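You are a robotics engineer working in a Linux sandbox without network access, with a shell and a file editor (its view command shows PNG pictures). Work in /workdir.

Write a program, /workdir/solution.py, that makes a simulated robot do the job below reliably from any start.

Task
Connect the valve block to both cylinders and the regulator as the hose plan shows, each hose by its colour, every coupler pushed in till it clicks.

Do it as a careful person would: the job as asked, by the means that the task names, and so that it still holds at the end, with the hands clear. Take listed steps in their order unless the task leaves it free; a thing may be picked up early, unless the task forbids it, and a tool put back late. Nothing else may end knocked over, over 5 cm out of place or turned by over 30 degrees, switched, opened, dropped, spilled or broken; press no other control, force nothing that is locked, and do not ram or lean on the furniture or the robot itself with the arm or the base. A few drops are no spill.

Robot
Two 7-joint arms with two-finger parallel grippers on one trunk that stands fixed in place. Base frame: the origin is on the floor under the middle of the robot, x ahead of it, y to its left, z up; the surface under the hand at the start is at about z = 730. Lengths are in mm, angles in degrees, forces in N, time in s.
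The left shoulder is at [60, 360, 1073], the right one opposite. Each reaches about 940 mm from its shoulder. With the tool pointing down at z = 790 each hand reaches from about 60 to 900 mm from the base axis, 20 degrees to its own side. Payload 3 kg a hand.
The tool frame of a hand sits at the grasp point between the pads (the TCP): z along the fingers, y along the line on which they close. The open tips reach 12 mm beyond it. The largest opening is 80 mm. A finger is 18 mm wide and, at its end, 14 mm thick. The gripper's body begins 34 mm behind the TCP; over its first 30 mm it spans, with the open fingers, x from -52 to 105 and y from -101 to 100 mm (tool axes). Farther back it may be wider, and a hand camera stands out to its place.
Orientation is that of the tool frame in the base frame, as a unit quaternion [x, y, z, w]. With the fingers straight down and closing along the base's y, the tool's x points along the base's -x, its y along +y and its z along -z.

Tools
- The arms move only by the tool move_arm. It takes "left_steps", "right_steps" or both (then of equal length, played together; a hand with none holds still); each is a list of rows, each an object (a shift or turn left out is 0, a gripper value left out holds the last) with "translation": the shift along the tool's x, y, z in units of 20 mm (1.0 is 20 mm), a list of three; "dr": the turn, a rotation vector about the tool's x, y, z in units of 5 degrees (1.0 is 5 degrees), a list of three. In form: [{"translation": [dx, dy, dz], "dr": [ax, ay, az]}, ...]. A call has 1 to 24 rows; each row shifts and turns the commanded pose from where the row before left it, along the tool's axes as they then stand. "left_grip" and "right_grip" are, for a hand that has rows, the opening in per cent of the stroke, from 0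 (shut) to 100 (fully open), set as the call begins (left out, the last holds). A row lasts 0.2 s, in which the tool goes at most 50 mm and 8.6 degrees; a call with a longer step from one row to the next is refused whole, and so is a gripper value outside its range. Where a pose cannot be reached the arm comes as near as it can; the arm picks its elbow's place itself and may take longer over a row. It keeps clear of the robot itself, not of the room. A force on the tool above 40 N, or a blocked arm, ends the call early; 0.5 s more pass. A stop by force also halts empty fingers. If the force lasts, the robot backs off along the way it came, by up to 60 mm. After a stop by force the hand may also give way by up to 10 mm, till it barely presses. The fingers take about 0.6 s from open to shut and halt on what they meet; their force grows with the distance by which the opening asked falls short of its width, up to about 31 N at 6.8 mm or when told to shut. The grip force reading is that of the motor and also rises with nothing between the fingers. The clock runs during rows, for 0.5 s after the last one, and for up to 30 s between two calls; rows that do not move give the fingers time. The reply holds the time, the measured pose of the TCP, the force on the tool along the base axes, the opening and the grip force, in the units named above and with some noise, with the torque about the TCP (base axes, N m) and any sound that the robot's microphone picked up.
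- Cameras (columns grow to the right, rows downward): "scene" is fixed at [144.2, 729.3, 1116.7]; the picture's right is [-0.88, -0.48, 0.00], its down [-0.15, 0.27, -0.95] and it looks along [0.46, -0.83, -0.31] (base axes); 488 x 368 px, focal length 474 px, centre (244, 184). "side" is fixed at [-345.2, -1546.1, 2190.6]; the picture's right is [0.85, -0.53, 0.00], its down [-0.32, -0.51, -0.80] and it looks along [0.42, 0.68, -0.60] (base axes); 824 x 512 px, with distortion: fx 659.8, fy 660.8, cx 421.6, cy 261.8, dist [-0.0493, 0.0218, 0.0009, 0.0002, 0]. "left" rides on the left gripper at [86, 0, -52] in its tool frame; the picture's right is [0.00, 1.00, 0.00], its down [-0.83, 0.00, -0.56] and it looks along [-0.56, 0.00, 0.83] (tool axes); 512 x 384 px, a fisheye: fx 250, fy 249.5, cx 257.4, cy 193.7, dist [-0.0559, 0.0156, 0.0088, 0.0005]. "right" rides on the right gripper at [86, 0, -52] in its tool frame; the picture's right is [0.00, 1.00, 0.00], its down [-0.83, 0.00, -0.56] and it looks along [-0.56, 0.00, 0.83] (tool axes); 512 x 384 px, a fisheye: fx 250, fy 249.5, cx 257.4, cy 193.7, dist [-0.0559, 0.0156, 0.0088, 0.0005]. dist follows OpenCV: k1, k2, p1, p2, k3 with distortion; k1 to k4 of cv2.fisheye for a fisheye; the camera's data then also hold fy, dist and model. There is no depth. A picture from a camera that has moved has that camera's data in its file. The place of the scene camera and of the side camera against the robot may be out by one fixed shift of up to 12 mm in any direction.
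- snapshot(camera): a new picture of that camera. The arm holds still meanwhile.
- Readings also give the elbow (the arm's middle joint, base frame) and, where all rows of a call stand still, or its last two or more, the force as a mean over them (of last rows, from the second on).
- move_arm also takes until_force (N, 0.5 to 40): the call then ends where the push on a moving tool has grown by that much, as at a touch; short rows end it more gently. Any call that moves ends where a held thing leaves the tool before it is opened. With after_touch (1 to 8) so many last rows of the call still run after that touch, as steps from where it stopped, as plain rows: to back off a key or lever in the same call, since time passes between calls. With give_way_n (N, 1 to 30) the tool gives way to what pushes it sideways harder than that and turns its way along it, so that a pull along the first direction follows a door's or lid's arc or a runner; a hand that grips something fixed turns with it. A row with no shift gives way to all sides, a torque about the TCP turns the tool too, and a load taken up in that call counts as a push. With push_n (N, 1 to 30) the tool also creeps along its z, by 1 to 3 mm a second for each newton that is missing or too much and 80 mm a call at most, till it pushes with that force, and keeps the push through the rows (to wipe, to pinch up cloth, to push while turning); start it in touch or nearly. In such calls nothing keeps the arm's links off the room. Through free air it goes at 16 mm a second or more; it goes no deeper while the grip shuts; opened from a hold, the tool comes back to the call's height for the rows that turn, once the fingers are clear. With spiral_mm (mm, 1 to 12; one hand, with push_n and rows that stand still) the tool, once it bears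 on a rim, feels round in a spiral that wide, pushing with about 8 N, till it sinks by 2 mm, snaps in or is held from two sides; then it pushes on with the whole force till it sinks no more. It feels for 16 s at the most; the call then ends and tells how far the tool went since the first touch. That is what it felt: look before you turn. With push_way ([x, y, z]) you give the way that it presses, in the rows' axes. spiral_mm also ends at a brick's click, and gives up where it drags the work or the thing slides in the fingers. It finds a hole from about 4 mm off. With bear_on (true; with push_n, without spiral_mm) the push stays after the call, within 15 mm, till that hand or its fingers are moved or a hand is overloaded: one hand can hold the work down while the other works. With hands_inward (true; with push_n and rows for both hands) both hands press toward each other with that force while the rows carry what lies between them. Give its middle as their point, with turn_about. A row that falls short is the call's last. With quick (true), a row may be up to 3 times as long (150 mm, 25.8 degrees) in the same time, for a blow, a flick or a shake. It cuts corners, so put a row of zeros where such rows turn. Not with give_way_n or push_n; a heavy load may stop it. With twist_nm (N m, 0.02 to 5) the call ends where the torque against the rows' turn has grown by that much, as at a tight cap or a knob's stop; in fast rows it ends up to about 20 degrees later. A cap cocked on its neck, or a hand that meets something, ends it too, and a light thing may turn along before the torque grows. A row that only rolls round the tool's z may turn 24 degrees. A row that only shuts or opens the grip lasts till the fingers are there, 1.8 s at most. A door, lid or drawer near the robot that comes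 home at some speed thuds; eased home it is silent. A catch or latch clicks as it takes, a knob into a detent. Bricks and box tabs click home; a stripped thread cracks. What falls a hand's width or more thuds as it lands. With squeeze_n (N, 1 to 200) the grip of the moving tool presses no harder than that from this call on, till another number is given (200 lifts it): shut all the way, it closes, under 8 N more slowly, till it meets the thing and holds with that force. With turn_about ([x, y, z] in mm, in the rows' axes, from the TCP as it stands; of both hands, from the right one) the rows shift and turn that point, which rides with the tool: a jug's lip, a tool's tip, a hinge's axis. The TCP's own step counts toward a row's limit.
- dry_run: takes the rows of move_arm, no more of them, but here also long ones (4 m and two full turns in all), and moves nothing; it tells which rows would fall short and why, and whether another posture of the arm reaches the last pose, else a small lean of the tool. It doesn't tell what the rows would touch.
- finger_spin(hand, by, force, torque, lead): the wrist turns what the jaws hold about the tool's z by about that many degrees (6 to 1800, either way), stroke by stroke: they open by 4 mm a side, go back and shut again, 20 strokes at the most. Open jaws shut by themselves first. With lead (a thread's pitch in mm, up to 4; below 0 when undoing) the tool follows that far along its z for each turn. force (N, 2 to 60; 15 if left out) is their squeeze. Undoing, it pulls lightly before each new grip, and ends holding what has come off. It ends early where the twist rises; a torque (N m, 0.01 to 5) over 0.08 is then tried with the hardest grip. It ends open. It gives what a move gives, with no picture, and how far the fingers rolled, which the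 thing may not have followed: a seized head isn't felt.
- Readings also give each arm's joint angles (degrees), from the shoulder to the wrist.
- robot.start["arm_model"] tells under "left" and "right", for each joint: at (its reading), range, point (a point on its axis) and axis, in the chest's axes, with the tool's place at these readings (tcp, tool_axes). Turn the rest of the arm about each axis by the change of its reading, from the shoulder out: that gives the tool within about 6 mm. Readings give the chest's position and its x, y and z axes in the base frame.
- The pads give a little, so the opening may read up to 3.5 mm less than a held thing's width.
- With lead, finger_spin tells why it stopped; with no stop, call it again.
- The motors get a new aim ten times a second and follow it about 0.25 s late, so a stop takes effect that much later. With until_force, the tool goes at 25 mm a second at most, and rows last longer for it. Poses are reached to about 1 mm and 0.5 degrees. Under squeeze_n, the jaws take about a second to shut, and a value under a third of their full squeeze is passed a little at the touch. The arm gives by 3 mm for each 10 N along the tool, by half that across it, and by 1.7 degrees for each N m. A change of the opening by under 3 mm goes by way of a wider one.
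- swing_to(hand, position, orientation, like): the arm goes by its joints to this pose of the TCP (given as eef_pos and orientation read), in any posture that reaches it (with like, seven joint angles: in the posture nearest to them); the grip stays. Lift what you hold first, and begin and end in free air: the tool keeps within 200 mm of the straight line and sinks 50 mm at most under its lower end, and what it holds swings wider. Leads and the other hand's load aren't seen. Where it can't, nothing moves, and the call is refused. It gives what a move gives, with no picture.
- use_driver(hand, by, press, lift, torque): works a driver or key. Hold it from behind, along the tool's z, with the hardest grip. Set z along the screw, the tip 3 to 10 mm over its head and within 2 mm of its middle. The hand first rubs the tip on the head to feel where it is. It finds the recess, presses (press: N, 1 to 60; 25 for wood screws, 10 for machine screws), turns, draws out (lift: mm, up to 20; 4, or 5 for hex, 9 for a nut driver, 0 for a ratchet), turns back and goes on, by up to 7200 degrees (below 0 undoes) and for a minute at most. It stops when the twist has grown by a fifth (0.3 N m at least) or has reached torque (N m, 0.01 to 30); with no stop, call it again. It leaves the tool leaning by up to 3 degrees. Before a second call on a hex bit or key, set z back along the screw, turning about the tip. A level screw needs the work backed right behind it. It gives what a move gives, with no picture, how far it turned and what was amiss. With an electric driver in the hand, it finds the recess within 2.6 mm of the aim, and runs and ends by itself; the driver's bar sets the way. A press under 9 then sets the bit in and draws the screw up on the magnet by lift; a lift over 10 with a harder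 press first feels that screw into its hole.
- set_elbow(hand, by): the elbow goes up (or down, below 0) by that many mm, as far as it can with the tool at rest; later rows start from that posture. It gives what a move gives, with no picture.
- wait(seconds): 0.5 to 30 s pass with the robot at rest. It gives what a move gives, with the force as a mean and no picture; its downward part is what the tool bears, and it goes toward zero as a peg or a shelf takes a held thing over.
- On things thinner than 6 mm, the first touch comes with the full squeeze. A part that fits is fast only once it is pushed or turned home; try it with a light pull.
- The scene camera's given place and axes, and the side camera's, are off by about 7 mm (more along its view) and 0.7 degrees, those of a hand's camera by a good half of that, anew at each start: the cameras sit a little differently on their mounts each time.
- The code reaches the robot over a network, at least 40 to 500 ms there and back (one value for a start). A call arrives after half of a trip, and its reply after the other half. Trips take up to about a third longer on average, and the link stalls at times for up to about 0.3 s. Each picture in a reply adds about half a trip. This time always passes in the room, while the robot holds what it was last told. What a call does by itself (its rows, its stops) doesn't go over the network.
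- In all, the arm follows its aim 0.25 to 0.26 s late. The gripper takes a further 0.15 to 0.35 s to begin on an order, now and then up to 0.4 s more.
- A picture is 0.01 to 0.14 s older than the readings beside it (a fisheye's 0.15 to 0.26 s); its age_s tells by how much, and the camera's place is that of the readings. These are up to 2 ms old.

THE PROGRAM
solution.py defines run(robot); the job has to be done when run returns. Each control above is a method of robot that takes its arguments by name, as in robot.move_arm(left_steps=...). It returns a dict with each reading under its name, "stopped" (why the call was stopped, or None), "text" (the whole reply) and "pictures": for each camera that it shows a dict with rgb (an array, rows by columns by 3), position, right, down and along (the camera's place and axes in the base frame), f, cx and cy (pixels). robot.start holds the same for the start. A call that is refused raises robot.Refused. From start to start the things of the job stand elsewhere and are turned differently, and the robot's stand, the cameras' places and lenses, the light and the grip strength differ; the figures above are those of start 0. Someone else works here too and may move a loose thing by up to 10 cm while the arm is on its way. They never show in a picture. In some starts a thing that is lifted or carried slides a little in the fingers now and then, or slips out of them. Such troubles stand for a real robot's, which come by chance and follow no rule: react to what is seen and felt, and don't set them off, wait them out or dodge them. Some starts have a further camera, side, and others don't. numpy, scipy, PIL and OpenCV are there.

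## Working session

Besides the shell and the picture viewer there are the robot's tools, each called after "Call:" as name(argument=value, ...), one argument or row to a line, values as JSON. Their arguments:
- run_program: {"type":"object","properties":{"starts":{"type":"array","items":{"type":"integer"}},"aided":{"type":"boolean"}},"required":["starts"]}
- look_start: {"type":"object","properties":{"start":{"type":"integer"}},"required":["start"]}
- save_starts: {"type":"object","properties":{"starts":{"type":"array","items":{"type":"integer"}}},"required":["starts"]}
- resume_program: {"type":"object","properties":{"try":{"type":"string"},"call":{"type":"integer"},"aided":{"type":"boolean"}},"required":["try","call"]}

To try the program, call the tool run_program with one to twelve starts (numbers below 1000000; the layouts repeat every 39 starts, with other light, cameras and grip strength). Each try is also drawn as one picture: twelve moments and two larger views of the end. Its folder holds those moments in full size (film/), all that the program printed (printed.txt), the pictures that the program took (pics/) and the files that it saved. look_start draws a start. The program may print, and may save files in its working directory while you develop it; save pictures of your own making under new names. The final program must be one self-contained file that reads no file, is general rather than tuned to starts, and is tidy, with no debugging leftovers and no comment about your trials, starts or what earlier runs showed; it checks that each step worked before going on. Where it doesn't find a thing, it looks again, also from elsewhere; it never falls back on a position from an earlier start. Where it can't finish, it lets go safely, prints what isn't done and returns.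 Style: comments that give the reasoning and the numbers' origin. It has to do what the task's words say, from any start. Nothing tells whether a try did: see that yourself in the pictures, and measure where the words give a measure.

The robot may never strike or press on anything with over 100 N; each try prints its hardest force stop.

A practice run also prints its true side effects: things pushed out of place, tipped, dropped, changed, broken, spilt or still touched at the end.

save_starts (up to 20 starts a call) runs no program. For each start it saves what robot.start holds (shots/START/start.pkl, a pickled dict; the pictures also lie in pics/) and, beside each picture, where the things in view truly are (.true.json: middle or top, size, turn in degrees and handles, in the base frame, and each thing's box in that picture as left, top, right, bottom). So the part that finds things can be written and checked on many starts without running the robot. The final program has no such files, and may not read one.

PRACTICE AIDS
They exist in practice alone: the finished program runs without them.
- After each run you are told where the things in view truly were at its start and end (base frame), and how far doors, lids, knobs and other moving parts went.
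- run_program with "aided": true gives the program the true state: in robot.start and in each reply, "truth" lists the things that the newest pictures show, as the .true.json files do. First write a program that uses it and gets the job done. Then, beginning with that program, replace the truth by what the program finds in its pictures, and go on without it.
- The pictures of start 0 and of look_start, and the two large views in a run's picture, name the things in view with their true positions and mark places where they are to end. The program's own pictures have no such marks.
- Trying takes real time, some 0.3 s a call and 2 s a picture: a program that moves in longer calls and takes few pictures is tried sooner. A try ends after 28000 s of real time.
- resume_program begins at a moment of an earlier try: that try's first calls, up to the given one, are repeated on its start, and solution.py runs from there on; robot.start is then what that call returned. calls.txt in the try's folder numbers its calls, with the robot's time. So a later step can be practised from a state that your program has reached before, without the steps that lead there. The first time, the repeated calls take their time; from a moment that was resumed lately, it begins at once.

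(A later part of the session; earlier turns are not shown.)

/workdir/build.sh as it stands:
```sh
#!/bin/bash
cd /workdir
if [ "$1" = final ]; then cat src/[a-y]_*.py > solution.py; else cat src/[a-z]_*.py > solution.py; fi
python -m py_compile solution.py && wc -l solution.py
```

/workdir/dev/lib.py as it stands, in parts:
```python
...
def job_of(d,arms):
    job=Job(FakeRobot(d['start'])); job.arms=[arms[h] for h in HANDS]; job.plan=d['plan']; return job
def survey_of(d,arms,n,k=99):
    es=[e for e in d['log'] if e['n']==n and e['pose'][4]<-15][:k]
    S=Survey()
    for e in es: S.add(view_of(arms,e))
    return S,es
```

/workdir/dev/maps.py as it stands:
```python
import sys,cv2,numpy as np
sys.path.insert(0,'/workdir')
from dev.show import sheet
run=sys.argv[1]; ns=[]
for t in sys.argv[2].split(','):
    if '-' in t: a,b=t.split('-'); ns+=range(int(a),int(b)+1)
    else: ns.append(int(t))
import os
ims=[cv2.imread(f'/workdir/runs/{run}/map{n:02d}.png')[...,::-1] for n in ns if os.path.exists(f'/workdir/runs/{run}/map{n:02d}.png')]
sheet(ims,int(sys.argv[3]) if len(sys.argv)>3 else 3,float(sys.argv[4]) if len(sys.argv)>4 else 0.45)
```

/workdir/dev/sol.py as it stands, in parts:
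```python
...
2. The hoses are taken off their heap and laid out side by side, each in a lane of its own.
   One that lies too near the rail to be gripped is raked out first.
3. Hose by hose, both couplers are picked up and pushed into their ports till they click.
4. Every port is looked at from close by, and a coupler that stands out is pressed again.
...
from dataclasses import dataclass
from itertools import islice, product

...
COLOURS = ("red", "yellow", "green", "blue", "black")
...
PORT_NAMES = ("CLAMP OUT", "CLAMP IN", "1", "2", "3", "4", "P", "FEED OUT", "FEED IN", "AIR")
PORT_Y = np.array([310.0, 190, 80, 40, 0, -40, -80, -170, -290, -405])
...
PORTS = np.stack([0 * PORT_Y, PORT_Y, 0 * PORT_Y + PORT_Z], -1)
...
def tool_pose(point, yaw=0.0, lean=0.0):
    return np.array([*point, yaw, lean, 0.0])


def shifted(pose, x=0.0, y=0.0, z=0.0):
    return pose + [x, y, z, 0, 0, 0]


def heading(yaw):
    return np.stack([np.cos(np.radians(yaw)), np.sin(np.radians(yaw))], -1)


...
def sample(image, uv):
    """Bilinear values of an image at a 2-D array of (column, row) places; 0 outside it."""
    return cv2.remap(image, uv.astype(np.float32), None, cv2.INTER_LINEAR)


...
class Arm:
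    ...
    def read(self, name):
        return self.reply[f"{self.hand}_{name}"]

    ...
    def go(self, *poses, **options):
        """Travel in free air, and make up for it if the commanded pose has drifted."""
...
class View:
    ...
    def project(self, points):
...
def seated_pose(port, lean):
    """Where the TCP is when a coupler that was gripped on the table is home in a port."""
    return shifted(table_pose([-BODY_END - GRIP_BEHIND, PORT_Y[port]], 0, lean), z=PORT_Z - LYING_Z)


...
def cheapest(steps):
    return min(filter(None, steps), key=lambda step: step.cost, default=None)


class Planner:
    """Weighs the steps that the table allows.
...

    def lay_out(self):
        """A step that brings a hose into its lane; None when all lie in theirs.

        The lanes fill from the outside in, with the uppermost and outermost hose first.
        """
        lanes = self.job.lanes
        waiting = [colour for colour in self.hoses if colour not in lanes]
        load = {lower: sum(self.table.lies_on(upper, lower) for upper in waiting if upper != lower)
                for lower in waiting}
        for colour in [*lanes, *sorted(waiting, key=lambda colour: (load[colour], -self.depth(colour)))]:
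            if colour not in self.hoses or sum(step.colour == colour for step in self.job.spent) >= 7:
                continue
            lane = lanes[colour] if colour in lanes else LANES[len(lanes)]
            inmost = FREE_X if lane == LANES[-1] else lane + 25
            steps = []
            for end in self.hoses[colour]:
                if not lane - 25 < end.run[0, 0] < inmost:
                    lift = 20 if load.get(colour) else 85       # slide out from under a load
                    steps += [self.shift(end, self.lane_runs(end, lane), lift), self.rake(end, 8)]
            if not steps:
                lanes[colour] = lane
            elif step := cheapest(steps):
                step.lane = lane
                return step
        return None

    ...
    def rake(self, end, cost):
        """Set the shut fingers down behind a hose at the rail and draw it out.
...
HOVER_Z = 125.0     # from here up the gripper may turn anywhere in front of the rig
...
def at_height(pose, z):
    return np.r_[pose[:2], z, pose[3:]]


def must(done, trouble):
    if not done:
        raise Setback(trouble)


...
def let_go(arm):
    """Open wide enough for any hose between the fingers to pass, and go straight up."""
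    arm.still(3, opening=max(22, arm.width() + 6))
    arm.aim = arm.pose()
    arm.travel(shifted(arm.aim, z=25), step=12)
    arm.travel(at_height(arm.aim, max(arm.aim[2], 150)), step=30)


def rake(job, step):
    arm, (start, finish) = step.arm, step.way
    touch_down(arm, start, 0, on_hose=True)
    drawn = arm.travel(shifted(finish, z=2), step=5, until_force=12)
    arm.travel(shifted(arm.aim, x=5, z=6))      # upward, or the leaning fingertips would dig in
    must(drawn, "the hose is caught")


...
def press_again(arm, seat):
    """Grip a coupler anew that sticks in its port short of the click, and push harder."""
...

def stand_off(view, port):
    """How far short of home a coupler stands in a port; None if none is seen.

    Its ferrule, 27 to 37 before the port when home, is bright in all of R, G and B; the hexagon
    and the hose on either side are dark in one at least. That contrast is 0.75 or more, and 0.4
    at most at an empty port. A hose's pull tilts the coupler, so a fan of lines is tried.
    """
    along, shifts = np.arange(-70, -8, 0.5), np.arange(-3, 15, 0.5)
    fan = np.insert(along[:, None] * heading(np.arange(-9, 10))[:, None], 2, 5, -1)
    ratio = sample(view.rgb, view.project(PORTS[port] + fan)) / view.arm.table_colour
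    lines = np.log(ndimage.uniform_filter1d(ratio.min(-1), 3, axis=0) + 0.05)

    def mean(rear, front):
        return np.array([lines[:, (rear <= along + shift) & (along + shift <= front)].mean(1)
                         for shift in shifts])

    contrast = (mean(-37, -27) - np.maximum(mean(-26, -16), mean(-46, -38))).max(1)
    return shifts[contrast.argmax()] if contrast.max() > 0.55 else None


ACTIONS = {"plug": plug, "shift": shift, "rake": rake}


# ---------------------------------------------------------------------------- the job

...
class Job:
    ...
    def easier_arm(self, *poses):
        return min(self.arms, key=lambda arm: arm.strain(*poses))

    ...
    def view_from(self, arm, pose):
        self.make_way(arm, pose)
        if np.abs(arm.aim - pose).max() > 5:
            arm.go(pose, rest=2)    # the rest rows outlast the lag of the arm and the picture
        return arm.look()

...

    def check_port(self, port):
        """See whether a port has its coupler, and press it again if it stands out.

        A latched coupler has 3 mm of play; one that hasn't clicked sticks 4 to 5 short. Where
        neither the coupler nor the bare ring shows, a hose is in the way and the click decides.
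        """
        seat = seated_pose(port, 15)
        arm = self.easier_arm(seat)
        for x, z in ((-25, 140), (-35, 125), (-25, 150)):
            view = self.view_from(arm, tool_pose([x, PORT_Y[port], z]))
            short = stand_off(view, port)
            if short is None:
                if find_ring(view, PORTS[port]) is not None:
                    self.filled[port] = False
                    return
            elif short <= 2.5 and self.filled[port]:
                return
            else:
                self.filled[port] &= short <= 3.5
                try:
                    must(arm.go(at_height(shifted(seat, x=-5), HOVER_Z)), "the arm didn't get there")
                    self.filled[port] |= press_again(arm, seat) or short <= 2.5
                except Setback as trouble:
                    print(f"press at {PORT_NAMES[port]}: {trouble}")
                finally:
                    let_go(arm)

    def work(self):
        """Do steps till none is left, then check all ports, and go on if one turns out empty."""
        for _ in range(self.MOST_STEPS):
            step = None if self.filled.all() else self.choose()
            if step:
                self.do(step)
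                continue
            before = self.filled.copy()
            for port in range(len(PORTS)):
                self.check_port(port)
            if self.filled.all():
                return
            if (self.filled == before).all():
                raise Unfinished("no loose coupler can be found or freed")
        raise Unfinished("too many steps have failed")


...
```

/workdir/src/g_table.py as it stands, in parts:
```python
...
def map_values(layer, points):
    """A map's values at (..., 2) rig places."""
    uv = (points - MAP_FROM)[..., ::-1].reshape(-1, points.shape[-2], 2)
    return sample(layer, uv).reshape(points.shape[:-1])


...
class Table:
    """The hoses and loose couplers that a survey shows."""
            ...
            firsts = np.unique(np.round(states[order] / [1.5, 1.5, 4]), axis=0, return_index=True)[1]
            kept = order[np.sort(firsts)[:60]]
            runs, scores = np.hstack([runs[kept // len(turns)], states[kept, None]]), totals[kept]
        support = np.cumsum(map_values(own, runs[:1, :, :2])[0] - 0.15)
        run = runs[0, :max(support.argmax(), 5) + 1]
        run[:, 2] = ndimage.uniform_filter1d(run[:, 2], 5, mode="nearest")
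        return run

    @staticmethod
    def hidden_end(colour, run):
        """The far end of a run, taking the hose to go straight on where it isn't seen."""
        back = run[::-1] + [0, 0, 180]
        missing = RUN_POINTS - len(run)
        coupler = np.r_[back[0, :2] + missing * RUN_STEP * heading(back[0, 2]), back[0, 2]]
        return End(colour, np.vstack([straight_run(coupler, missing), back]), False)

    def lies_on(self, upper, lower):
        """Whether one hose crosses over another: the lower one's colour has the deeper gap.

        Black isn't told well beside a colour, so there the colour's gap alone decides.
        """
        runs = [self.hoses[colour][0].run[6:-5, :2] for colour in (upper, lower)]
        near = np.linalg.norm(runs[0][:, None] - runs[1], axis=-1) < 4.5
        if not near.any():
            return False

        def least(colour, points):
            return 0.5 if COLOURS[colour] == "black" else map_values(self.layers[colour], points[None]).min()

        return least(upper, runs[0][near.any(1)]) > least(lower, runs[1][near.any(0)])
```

View /workdir/view/a.png

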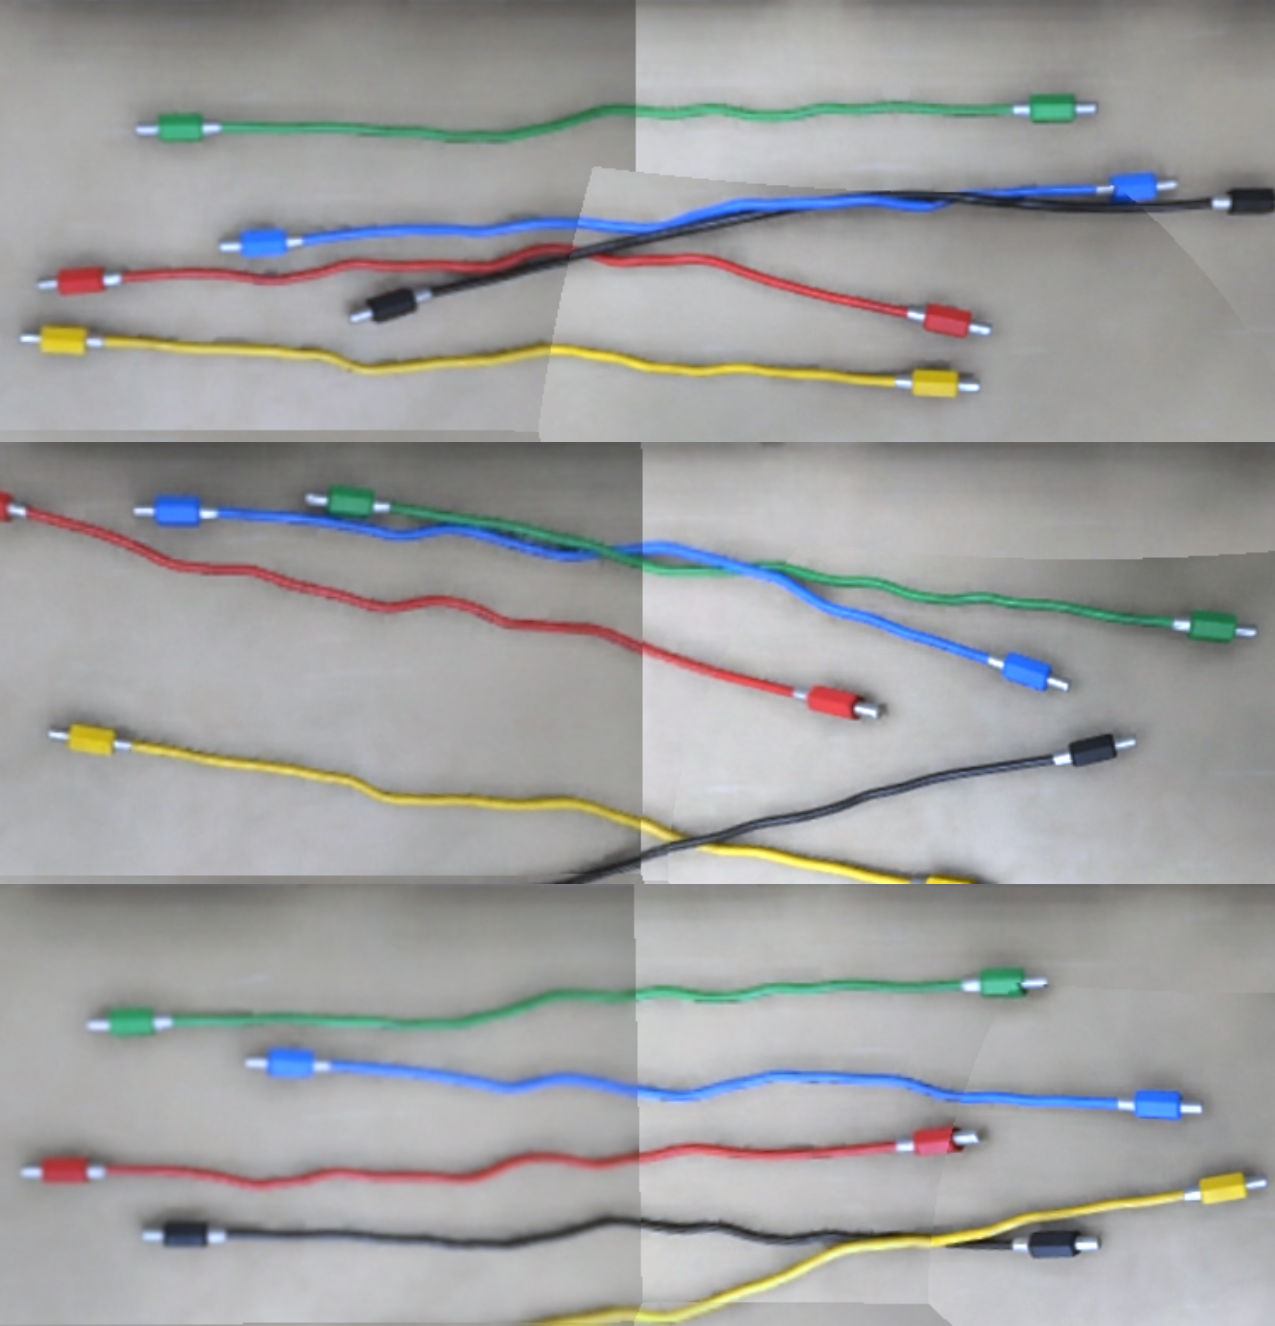

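```bash
cd /workdir; cat > dev/e3.py <<'E'
import sys; sys.path.insert(0,'/workdir')
from dev.ed import *
cut('i_hands','def stand_off','ACTIONS','''def stand_off(view, port):
    """How far short of home a coupler stands: infinity at a bare port, None if it can't be told.

    Its ferrule, 27 to 37 before the port when home, is bright in all of R, G and B; the hexagon
    and the hose on either side are dark in one at least. A hose's pull tilts the coupler, so
    that is looked for along a fan of lines.
    """
    along, shifts = np.arange(-70, -9, 0.5), np.arange(-3, 15, 0.5)
    fan = np.insert(along[:, None] * heading(np.arange(-9, 10))[:, None], 2, 5, -1)
    light = (sample(view.rgb, view.project(PORTS[port] + fan)) / view.arm.table_colour).min(-1)
    lines = np.log(ndimage.uniform_filter1d(light, 3, axis=0) + 0.05)

    def mean(rear, front):
        return np.array([lines[:, (rear <= along + shift) & (along + shift <= front)].mean(1)
                         for shift in shifts])

    contrast = (mean(-37, -27) - np.maximum(mean(-26, -16), mean(-46, -38))).max(1)
    if contrast.max() > 0.55:       # a coupler gives 0.75 or more, a bare port 0.4 at most
        return shifts[contrast.argmax()]
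    # A hexagon has a third of the table's light at most, the block behind it half or more.
    return np.inf if light[:, along > -22].mean() > 0.42 else None


''')
cut('j_job','    def check_port','    def work','''    def check_port(self, port):
        """See whether a port has its coupler, and press it again if it stands out.

        A latched coupler has 3 mm of play; one that hasn't clicked sticks 4 to 5 short.
        If a hose is in the way of all three looks, the click decides.
        """
        seat = seated_pose(port, 15)
        arm = self.easier_arm(seat)
        for x, z in ((-25, 140), (-35, 125), (-25, 150)):
            short = stand_off(self.view_from(arm, tool_pose([x, PORT_Y[port], z])), port)
            if short is None:
                continue
            self.filled[port] &= short <= 3.5
            home = short <= 2.5
            if np.isinf(short) or (home and self.filled[port]):
                return
            try:
                must(arm.go(at_height(shifted(seat, x=-5), HOVER_Z)), "the arm didn't get there")
                self.filled[port] |= press_again(arm, seat) or home
            except Setback as trouble:
                print(f"press at {PORT_NAMES[port]}: {trouble}")
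            finally:
                let_go(arm)

''')
s=open('/workdir/src/g_table.py').read(); i=s.index('    def lies_on')
open('/workdir/src/g_table.py','w').write(s[:i]+'''    def crossings(self, end, other):
        """For each place where a hose meets another, from this end on, whether it is on top.

        The lower one's colour has the deeper gap. Black isn't told well beside a colour, so
        there the colour's gap alone decides.
        """
        def least(colour, points):
            return 0.5 if COLOURS[colour] == "black" else map_values(self.layers[colour], points[None]).min()

        run, across = end.run[6:-5, :2], self.hoses[other][0].run[6:-5, :2]
        near = np.linalg.norm(run[:, None] - across, axis=-1) < 4.5
        if not near.any():
            return []
        places = ndimage.find_objects(ndimage.label(ndimage.maximum_filter(near, 3))[0])
        return [least(end.colour, run[a]) > least(other, across[b]) for a, b in places]
''')
sub('a_head','import islice, product','import islice, permutations, product')
sub('a_head','''   One that lies too near the rail to be gripped is raked out first.
''','''   Two that are wound round each other are parted first, and one that lies too near the rail
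   to be gripped is raked out.
''')
sub('h_planner','''        load = {lower: sum(self.table.lies_on(upper, lower) for upper in waiting if upper != lower)
                for lower in waiting}
''','''        if step := cheapest(self.unwind(end, other) for colour, other in permutations(waiting, 2)
                            for end in self.hoses[colour] if self.steps_spent(colour) < 3):
            return step
        load = {colour: sum(not all(self.table.crossings(self.hoses[colour][0], other))
                            for other in waiting if other != colour) for colour in waiting}
''')
sub('h_planner','sum(step.colour == colour for step in self.job.spent) >= 7','self.steps_spent(colour) >= 7')
sub('h_planner','''    def lay_out(self):''','''    def steps_spent(self, colour):
        return sum(step.colour == colour for step in self.job.spent)

    def lay_out(self):''')
sub('h_planner','''    @staticmethod
    def lane_runs''','''    def unwind(self, end, other):
        """If an end comes out from under a hose and crosses back over it, lift it off again.

        Of the two such ends of a wound pair, the one is taken that moves away from the rig.
        """
        on_top, across = self.table.crossings(end, other), self.hoses[other][0].run
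        y = np.clip(end.run[0, 1], across[:, 1].min(), across[:, 1].max())
        own, beside = (run[np.abs(run[:, 1] - y).argmin(), 0] for run in (end.run, across))
        if all(on_top) or not on_top[0] or own < beside:
            return None
        lane = end.run[0, 0] - (own - beside) - 55      # a little over a lane's width beyond it
        return cheapest([self.shift(end, self.lane_runs(end, lane), 85), self.rake(end, 8)])

    @staticmethod
    def lane_runs''')
E
python dev/e3.py; cd dev; sed -e "s/^print(collections.*/print(collections.Counter((bool(i['own']),'filled' if i['filled'] else 'empty','none' if i['old'] is None else 'bare' if np.isinf(i['old']) else 'seen') for i in items))/" chk.py > chk3.py; python chk3.py
cat > unw.py <<'E'
from pics import *
for path in sorted(glob.glob('/workdir/runs/01[789]_*')+glob.glob('/workdir/runs/020*')):
    run=path.split('/')[-1]; d,arms=load(run); job=job_of(d,arms)
    out=[]
    for n in range(0,7):
        es=[e for e in d['log'] if e['n']==n]
        if es[0]['lanes'] is None: break
        S,es=survey_of(d,arms,n); job.lanes=dict(es[0]['lanes'])
        P=Planner(job,Table(S,job.plan,job.filled))
        waiting=[c for c in P.hoses if c not in job.lanes]
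        st=cheapest(P.unwind(e,o) for c,o in permutations(waiting,2) for e in P.hoses[c])
        if st: out.append((n,st.kind,COLOURS[st.colour],round(st.cost,1),st.way[0][:2].round().tolist(),st.way[-1][:2].round().tolist()))
    print(run,out,flush=True)
E
timeout 560 python unw.py
```

```text
Counter({(True, 'filled', 'seen'): 373, (False, 'filled', 'seen'): 322, (True, 'empty', 'bare'): 157, (False, 'empty', 'bare'): 36})
017_start21 []
017_start23 []
017_start37 []
017_start40 [(0, 'shift', 'blue', np.float64(6.2), [-138.0, 189.0], [-231.0, 182.0]), (1, 'shift', 'blue', np.float64(6.7), [-136.0, 190.0], [-234.0, 182.0]), (2, 'shift', 'blue', np.float64(6.5), [-138.0, 190.0], [-233.0, 186.0])]
017_start49 []
017_start67 []
018_start11 []
018_start4 []
018_start6 [(0, 'shift', 'black', np.float64(1.4), [-162.0, 169.0], [-257.0, 166.0]), (1, 'shift', 'black', np.float64(1.4), [-161.0, 168.0], [-259.0, 166.0]), (2, 'shift', 'black', np.float64(1.4), [-162.0, 170.0], [-258.0, 168.0])]
018_start7 []
018_start8 []
018_start9 []
019_start12 []
019_start13 []
019_start15 []
019_start16 []
019_start17 []
019_start18 []
019_start19 []
019_start22 []
```

```bash
cd /workdir; ./build.sh; awk 'length>110' src/[a-y]_*.py
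```

```text
1381 solution.py
```

Call:
run_program(
  starts=[45,84,69,79,108,118],
)

```text
start 45: the program ran to its end; ended at 1191 s after 629 calls; force stops 0; side effects: none; picture: runs/023_start45/film.png
truly, at the start (base frame, mm): red air hose middle [523.0, 38.0, 735.0]; red coupler middle [499.0, 293.0, 737.0], turned 4.0 degrees; red coupler middle [512.0, -215.0, 738.0], turned 167.0 degrees; yellow air hose middle [447.0, -61.0, 734.0]; yellow coupler middle [411.0, 194.0, 737.0], turned 8.0 degrees; yellow coupler middle [482.0, -316.0, 737.0], turned -172.0 degrees; green air hose middle [676.0, -28.0, 734.0]; green coupler middle [673.0, 230.0, 737.0], turned 1.0 degrees; green coupler middle [680.0, -285.0, 737.0], turned -179.0 degrees; black air hose middle [547.0, -104.0, 735.0]; black coupler middle [548.0, 152.0, 738.0], turned -5.0 degrees; black coupler middle [560.0, -361.0, 737.0], turned -178.0 degrees; blue air hose middle [622.0, -89.0, 734.0]; blue coupler middle [603.0, 168.0, 737.0], turned 4.0 degrees; blue coupler middle [640.0, -346.0, 737.0], turned -176.0 degrees; hose plan middle [875.0, 9.0, 898.0], turned -89.0 degrees
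truly, at the end (base frame, mm): red air hose middle [567.0, 125.0, 754.0]; red coupler middle [699.0, 171.0, 775.0], turned -90.0 degrees; red coupler middle [698.0, 61.0, 775.0], turned -90.0 degrees; yellow air hose middle [572.0, -77.0, 753.0]; yellow coupler middle [699.0, 21.0, 775.0], turned -90.0 degrees; yellow coupler middle [698.0, -189.0, 774.0], turned -89.0 degrees; green air hose middle [589.0, 137.0, 754.0]; green coupler middle [699.0, 291.0, 775.0], turned -89.0 degrees; green coupler middle [698.0, -19.0, 775.0], turned -90.0 degrees; black air hose middle [577.0, -181.0, 752.0]; black coupler middle [698.0, -59.0, 775.0], turned -90.0 degrees; black coupler middle [698.0, -309.0, 775.0], turned -90.0 degrees; blue air hose middle [593.0, -260.0, 754.0]; blue coupler middle [698.0, -99.0, 775.0], turned -89.0 degrees; blue coupler middle [698.0, -424.0, 775.0], turned -91.0 degrees; steel rest block middle [270.0, -820.0, 772.0], turned -90.0 degrees
0sk 1sy 2sy 3sr 4sr 5sk 6sk 7sb 8sb 9rg 10sg 11sg 12pg+[0,0,1] 13pg+[2,0,3] 14pb+[-2,0,2] 15pb+[-4,0,1] 16pk+[-1,1,2] 17pk+[-4,1,1] 18pr+[1,0,1] 19pr+[2,1,1] 20py+[-3,0,1] 21sy 22py+[-2,1,5] c0:0.0 c1:0.0 c2:-0.5 c3:0.0 c4:0.5 c5:0.0 c6:0.5 c7:1.5 c8:0.0 c9:1.0 All ten couplers are home in their ports.

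start 84: the program ran to its end; ended at 1425 s after 655 calls; force stops 0; side effects: none; picture: runs/023_start84/film.png
truly, at the start (base frame, mm): red air hose middle [523.0, 38.0, 735.0]; red coupler middle [499.0, 293.0, 737.0], turned 4.0 degrees; red coupler middle [512.0, -215.0, 738.0], turned 167.0 degrees; yellow air hose middle [447.0, -61.0, 734.0]; yellow coupler middle [411.0, 194.0, 737.0], turned 8.0 degrees; yellow coupler middle [482.0, -316.0, 737.0], turned -172.0 degrees; green air hose middle [676.0, -28.0, 734.0]; green coupler middle [673.0, 230.0, 737.0], turned 1.0 degrees; green coupler middle [680.0, -285.0, 737.0], turned -179.0 degrees; black air hose middle [547.0, -104.0, 735.0]; black coupler middle [548.0, 152.0, 738.0], turned -5.0 degrees; black coupler middle [560.0, -361.0, 737.0], turned -178.0 degrees; blue air hose middle [622.0, -89.0, 734.0]; blue coupler middle [603.0, 168.0, 737.0], turned 4.0 degrees; blue coupler middle [640.0, -346.0, 737.0], turned -176.0 degrees
truly, at the end (base frame, mm): red air hose middle [567.0, 125.0, 754.0]; red coupler middle [698.0, 171.0, 775.0], turned -90.0 degrees; red coupler middle [698.0, 61.0, 775.0], turned -90.0 degrees; yellow air hose middle [572.0, -78.0, 753.0]; yellow coupler middle [698.0, 21.0, 775.0], turned -90.0 degrees; yellow coupler middle [698.0, -189.0, 775.0], turned -90.0 degrees; green air hose middle [589.0, 137.0, 754.0]; green coupler middle [699.0, 291.0, 775.0], turned -90.0 degrees; green coupler middle [698.0, -19.0, 775.0], turned -90.0 degrees; black air hose middle [577.0, -180.0, 752.0]; black coupler middle [698.0, -59.0, 775.0], turned -90.0 degrees; black coupler middle [698.0, -309.0, 775.0], turned -90.0 degrees; blue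 air hose middle [592.0, -259.0, 752.0]; blue coupler middle [698.0, -99.0, 775.0], turned -90.0 degrees; blue coupler middle [698.0, -424.0, 775.0], turned -90.0 degrees; steel rest block middle [270.0, -820.0, 772.0], turned -90.0 degrees
0sk 1sy 2sy 3sr 4sr 5sk 6sk 7sb 8sb 9rg 10sg 11sg 12pg+[-1,1,1] 13pg+[2,0,1] 14pb+[0,0,2] 15pb+[0,1,1] 16pk+[1,1,1] plug black: something lies under the fingers
c5:None c5:None c5:None 17pk 18sk 19pk+[1,1,2] 20pr+[1,0,2] 21pr+[1,0,0] 22py+[0,1,1] 23sy 24py+[2,1,2] c0:0.0 c1:0.5 c2:0.0 c3:1.0 c4:0.0 c5:0.0 c6:0.0 c7:0.5 c8:0.0 c9:0.5 All ten couplers are home in their ports.

start 69: the program ran to its end; ended at 1076 s after 568 calls; force stops 0; side effects: none; picture: runs/023_start69/film.png
truly, at the start (base frame, mm): red air hose middle [620.0, 81.0, 734.0]; red coupler middle [679.0, 332.0, 737.0], turned -13.0 degrees; red coupler middle [561.0, -170.0, 737.0], turned 167.0 degrees; yellow air hose middle [498.0, 17.0, 734.0]; yellow coupler middle [541.0, 272.0, 737.0], turned -9.0 degrees; yellow coupler middle [452.0, -236.0, 737.0], turned 172.0 degrees; green air hose middle [639.0, -132.0, 735.0]; green coupler middle [679.0, 122.0, 738.0], turned -7.0 degrees; green coupler middle [605.0, -388.0, 737.0], turned 174.0 degrees; black air hose middle [477.0, -68.0, 736.0]; black coupler middle [430.0, 185.0, 737.0], turned 6.0 degrees; black coupler middle [534.0, -319.0, 738.0], turned -166.0 degrees; blue air hose middle [643.0, -33.0, 735.0]; blue coupler middle [674.0, 222.0, 737.0], turned -1.0 degrees; blue coupler middle [579.0, -281.0, 737.0], turned 161.0 degrees; hose plan middle [912.0, -82.0, 898.0], turned -90.0 degrees
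truly, at the end (base frame, mm): red air hose middle [567.0, 121.0, 753.0]; red coupler middle [699.0, 171.0, 775.0], turned -90.0 degrees; red coupler middle [698.0, 61.0, 775.0], turned -90.0 degrees; yellow air hose middle [573.0, -79.0, 751.0]; yellow coupler middle [698.0, 21.0, 775.0], turned -90.0 degrees; yellow coupler middle [698.0, -189.0, 775.0], turned -90.0 degrees; green air hose middle [587.0, 137.0, 762.0]; green coupler middle [699.0, 291.0, 775.0], turned -90.0 degrees; green coupler middle [698.0, -19.0, 775.0], turned -89.0 degrees; black air hose middle [576.0, -179.0, 756.0]; black coupler middle [698.0, -59.0, 774.0], turned -92.0 degrees; black coupler middle [698.0, -309.0, 775.0], turned -91.0 degrees; blue air hose middle [591.0, -258.0, 756.0]; blue coupler middle [698.0, -99.0, 775.0], turned -90.0 degrees; blue coupler middle [698.0, -424.0, 774.0], turned -90.0 degrees; steel rest block middle [270.0, -820.0, 772.0], turned -90.0 degrees
0rg 1rg 2sg 3sk 4sk 5sb 6sb 7sg 8sg 9sy 10sr 11pr+[1,0,1] 12pr+[1,0,1] 13py+[1,0,1] 14py+[0,0,2] 15pg+[1,0,2] 16pg+[1,0,2] 17pb+[0,0,1] 18pb+[0,0,1] 19pk+[0,0,-1] 20sk 21pk+[0,0,1] c0:0.5 c1:0.5 c2:0.5 c3:1.0 c4:0.0 c5:1.5 c6:0.0 c7:1.0 c8:-0.5 c9:0.5 All ten couplers are home in their ports.

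start 79: the program ran to its end; ended at 1468 s after 764 calls; force stops 1, the hardest at 40 N; side effects: none; picture: runs/023_start79/film.png
truly, at the start (base frame, mm): red air hose middle [555.0, 71.0, 734.0]; red coupler middle [551.0, 328.0, 737.0], turned 5.0 degrees; red coupler middle [525.0, -183.0, 737.0], turned 168.0 degrees; yellow air hose middle [503.0, 81.0, 734.0]; yellow coupler middle [517.0, 338.0, 737.0], turned -3.0 degrees; yellow coupler middle [489.0, -176.0, 737.0], turned 177.0 degrees; green air hose middle [645.0, 13.0, 734.0]; green coupler middle [640.0, 271.0, 737.0], turned 1.0 degrees; green coupler middle [651.0, -244.0, 737.0], turned -179.0 degrees; black air hose middle [582.0, -104.0, 737.0]; black coupler middle [536.0, 148.0, 737.0], turned 18.0 degrees; black coupler middle [597.0, -360.0, 737.0], turned -179.0 degrees; blue air hose middle [588.0, -35.0, 737.0]; blue coupler middle [573.0, 223.0, 737.0], turned 4.0 degrees; blue coupler middle [605.0, -291.0, 737.0], turned -175.0 degrees; hose plan middle [880.0, -2.0, 898.0], turned -91.0 degrees
truly, at the end (base frame, mm): red air hose middle [567.0, 176.0, 754.0]; red coupler middle [698.0, 221.0, 775.0], turned -90.0 degrees; red coupler middle [698.0, 111.0, 775.0], turned -90.0 degrees; yellow air hose middle [573.0, -27.0, 752.0]; yellow coupler middle [698.0, 71.0, 774.0], turned -90.0 degrees; yellow coupler middle [698.0, -139.0, 775.0], turned -90.0 degrees; green air hose middle [589.0, 182.0, 755.0]; green coupler middle [699.0, 341.0, 775.0], turned 90.0 degrees; green coupler middle [698.0, 31.0, 774.0], turned 90.0 degrees; black air hose middle [577.0, -132.0, 756.0]; black coupler middle [698.0, -9.0, 775.0], turned -90.0 degrees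; black coupler middle [698.0, -259.0, 775.0], turned -89.0 degrees; blue air hose middle [590.0, -213.0, 759.0]; blue coupler middle [698.0, -49.0, 775.0], turned 90.0 degrees; blue coupler middle [698.0, -374.0, 775.0], turned 89.0 degrees; steel rest block middle [270.0, -770.0, 772.0], turned -90.0 degrees
0sb 1sk 2sk 3sb 4sb shift yellow: the fingers didn't close on it alone
5sy shift yellow: something lies under the fingers
6sy 7sy 8sy 9sr 10sr 11rg 12sg 13sg 14pg+[1,0,0] 15sg 16sg 17pg+[-1,0,1] 18pr+[0,0,1] 19pr+[2,0,3] 20py+[0,0,1] 21py+[1,0,1] 22pb+[1,0,1] 23sb 24pb+[0,0,1] 25pk+[1,0,2] 26sk shift black: the fingers didn't close on it alone
27sk 28pk+[0,0,2] c0:0.5 c1:0.5 c2:-0.5 c3:1.5 c4:1.0 c5:-1.0 c6:-0.5 c7:-0.5 c8:-0.5 c9:0.5 All ten couplers are home in their ports.

start 108: the program ran to its end; ended at 1117 s after 621 calls; force stops 0; side effects: none; picture: runs/023_start108/film.png
truly, at the start (base frame, mm): red air hose middle [620.0, 81.0, 734.0]; red coupler middle [679.0, 332.0, 737.0], turned -13.0 degrees; red coupler middle [561.0, -170.0, 737.0], turned 167.0 degrees; yellow air hose middle [498.0, 17.0, 734.0]; yellow coupler middle [541.0, 272.0, 737.0], turned -9.0 degrees; yellow coupler middle [452.0, -236.0, 737.0], turned 172.0 degrees; green air hose middle [639.0, -132.0, 735.0]; green coupler middle [679.0, 122.0, 738.0], turned -7.0 degrees; green coupler middle [605.0, -388.0, 737.0], turned 174.0 degrees; black air hose middle [477.0, -68.0, 736.0]; black coupler middle [430.0, 185.0, 737.0], turned 6.0 degrees; black coupler middle [534.0, -319.0, 738.0], turned -166.0 degrees; blue air hose middle [643.0, -33.0, 735.0]; blue coupler middle [674.0, 222.0, 737.0], turned -1.0 degrees; blue coupler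 middle [579.0, -281.0, 737.0], turned 161.0 degrees; hose plan middle [912.0, -82.0, 898.0], turned -90.0 degrees
truly, at the end (base frame, mm): red air hose middle [567.0, 121.0, 752.0]; red coupler middle [699.0, 171.0, 775.0], turned -90.0 degrees; red coupler middle [699.0, 61.0, 775.0], turned -90.0 degrees; yellow air hose middle [572.0, -80.0, 753.0]; yellow coupler middle [698.0, 21.0, 775.0], turned -90.0 degrees; yellow coupler middle [698.0, -189.0, 775.0], turned -90.0 degrees; green air hose middle [586.0, 140.0, 760.0]; green coupler middle [699.0, 291.0, 775.0], turned -90.0 degrees; green coupler middle [698.0, -19.0, 775.0], turned -90.0 degrees; black air hose middle [575.0, -181.0, 758.0]; black coupler middle [698.0, -59.0, 775.0], turned -91.0 degrees; black coupler middle [698.0, -309.0, 775.0], turned -90.0 degrees; blue air hose middle [593.0, -259.0, 752.0]; blue coupler middle [698.0, -99.0, 775.0], turned -90.0 degrees; blue coupler middle [698.0, -424.0, 775.0], turned -90.0 degrees; steel rest block middle [270.0, -820.0, 772.0], turned -90.0 degrees
0rg 1sg 2sk 3sk 4sy 5sy 6sb 7rb 8sb 9sg 10sg 11sr 12pr+[1,0,2] 13pr+[-1,0,1] 14pg+[-1,0,1] 15sg 16pg+[1,0,0] 17pb+[-1,0,1] 18pb+[1,0,0] 19py+[-1,0,1] 20py+[3,0,2] 21pk+[2,0,1] 22sk 23pk+[1,0,2] c0:0.5 c1:0.0 c2:-0.5 c3:0.5 c4:0.0 c5:0.0 c6:-0.5 c7:1.0 c8:0.0 c9:0.5 All ten couplers are home in their ports.

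start 118: the program ran to its end; ended at 1488 s after 677 calls; force stops 0; side effects: none; picture: runs/023_start118/film.png
truly, at the start (base frame, mm): red air hose middle [555.0, 71.0, 734.0]; red coupler middle [551.0, 328.0, 737.0], turned 5.0 degrees; red coupler middle [525.0, -183.0, 737.0], turned 168.0 degrees; yellow air hose middle [503.0, 81.0, 734.0]; yellow coupler middle [517.0, 338.0, 737.0], turned -3.0 degrees; yellow coupler middle [489.0, -176.0, 737.0], turned 177.0 degrees; green air hose middle [645.0, 13.0, 734.0]; green coupler middle [640.0, 271.0, 737.0], turned 1.0 degrees; green coupler middle [651.0, -244.0, 737.0], turned -179.0 degrees; black air hose middle [582.0, -104.0, 737.0]; black coupler middle [536.0, 148.0, 737.0], turned 18.0 degrees; black coupler middle [597.0, -360.0, 737.0], turned -179.0 degrees; blue air hose middle [588.0, -35.0, 737.0]; blue coupler middle [573.0, 223.0, 737.0], turned 4.0 degrees; blue coupler middle [605.0, -291.0, 737.0], turned -175.0 degrees
truly, at the end (base frame, mm): red air hose middle [567.0, 176.0, 754.0]; red coupler middle [699.0, 221.0, 775.0], turned -90.0 degrees; red coupler middle [699.0, 111.0, 775.0], turned -90.0 degrees; yellow air hose middle [573.0, -27.0, 753.0]; yellow coupler middle [698.0, 71.0, 775.0], turned -90.0 degrees; yellow coupler middle [698.0, -139.0, 775.0], turned -90.0 degrees; green air hose middle [589.0, 182.0, 755.0]; green coupler middle [699.0, 341.0, 775.0], turned 90.0 degrees; green coupler middle [698.0, 31.0, 775.0], turned 90.0 degrees; black air hose middle [577.0, -131.0, 755.0]; black coupler middle [698.0, -9.0, 775.0], turned -90.0 degrees; black coupler middle [698.0, -259.0, 775.0], turned -90.0 degrees; blue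 air hose middle [589.0, -213.0, 760.0]; blue coupler middle [698.0, -49.0, 775.0], turned 91.0 degrees; blue coupler middle [698.0, -374.0, 775.0], turned 91.0 degrees; steel rest block middle [270.0, -770.0, 772.0], turned -90.0 degrees
0sb 1sk 2sk 3sk 4sb 5sb 6sy shift yellow: something lies under the fingers
7sy 8sy 9sr 10sr 11rg 12sg 13pg+[1,0,1] 14pg+[-1,0,1] 15pr+[0,0,2] 16pr+[-1,0,2] 17py+[1,0,1] 18sy 19py+[2,0,2] 20pb+[1,0,1] 21sb 22pb+[-1,0,1] 23pk+[-1,0,0] 24sk 25pk+[0,0,1] c0:-0.5 c1:0.5 c2:0.0 c3:1.0 c4:1.0 c5:-0.5 c6:0.0 c7:0.5 c8:0.0 c9:-0.5 All ten couplers are home in their ports.
```

```bash
cd /workdir; python dev/maps.py 023_start45 0-8 3 0.45; cp view/a.png view/b.png;  python dev/maps.py 023_start69 0-11 3 0.45; cp view/a.png view/c.png; python dev/maps.py 023_start79 0-11 3 0.45; python - <<'E'
import cv2,numpy as np
cv2.imwrite('view/b.png',np.vstack([cv2.imread('view/b.png'),cv2.imread('view/c.png')]))
E
grep -n -m1 -B6 "passed its limit" runs/023_start79/detail.txt | cut -c1-420; awk '/^STEP/{s=$0} /passed its limit/{print s; exit}' runs/023_start79/detail.txt
```

```text
129-     297.2 l 15 {} 26.0 [-192.8, 309.0, 125.9, -91.9, -0.1, 0.2] F [0.2, 0.7, 0.2] w 26.4 j [-17, 9, 19, 146, -7, 26, -84] left joints allow a turn about the tool's z of: [160.0, -210.0]
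130-     298.9 l 5 {} None [-192.8, 307.7, 40.1, -91.6, -0.1, 0.2] F [-1.3, -0.1, -0.3] w 26.4 j [-12, 24, 11, 143, -18, 14, -75] left joints allow a turn about the tool's z of: [170.0, -250.0]
131-     299.8 l 1 {} None [-192.1, 306.4, 42.1, -91.6, -0.1, 0.2] F [0.4, 0.8, 0.0] w 26.4 j [-12, 23, 11, 143, -18, 14, -75] left joints allow a turn about the tool's z of: [170.0, -250.0]
132-     300.7 l 1 {} None [-192.8, 305.9, 41.9, -91.8, -0.1, 0.2] F [1.1, -0.4, -0.7] w 26.4 j [-11, 23, 11, 143, -18, 14, -75] left joints allow a turn about the tool's z of: [170.0, -250.0]
133-     302.9 l 6 {'until_force': 5} None [-193.0, 308.1, 21.0, -91.8, -0.1, 0.2] F [-0.7, 0.6, 0.3] w 26.3 j [-10, 27, 9, 142, -20, 12, -74] left joints allow a turn about the tool's z of: [170.0, -250.0] | stopped in row 6 (left hand): the force on the tool changed by as much as was asked; the commanded pose now lies on the row's line, as far along as the tool got
134-     304.1 l 1 {'until_force': 5} None [-193.1, 308.2, 20.2, -91.8, -0.1, 0.2] F [0.6, -0.7, -0.3] w 26.4 j [-10, 27, 9, 142, -20, 12, -74] left joints allow a turn about the tool's z of: [170.0, -250.0] | stopped in row 1 (left hand): the force on the tool changed by as much as was asked; the commanded pose now lies on the row's line, as far along as the tool got
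135:     305.8 l 4 {} 0 [-190.9, 308.5, 26.7, -91.8, -0.1, 0.4] F [-2.7, 0.0, 8.5] w 0.0 j [-10, 26, 9, 142, -20, 12, -74] left joints allow a turn about the tool's z of: [170.0, -250.0] | stops so far: 1, the hardest at 40 N | stopped in row 4 (left hand): the force on the tool passed its limit at 40 N (the readings are from after the stop); the commanded pose is now the measured one
STEP 5 shift yellow left None [-193, 306, 12, -92, 0, 0] [-320, 306, 12, -79, 0, 0]
```

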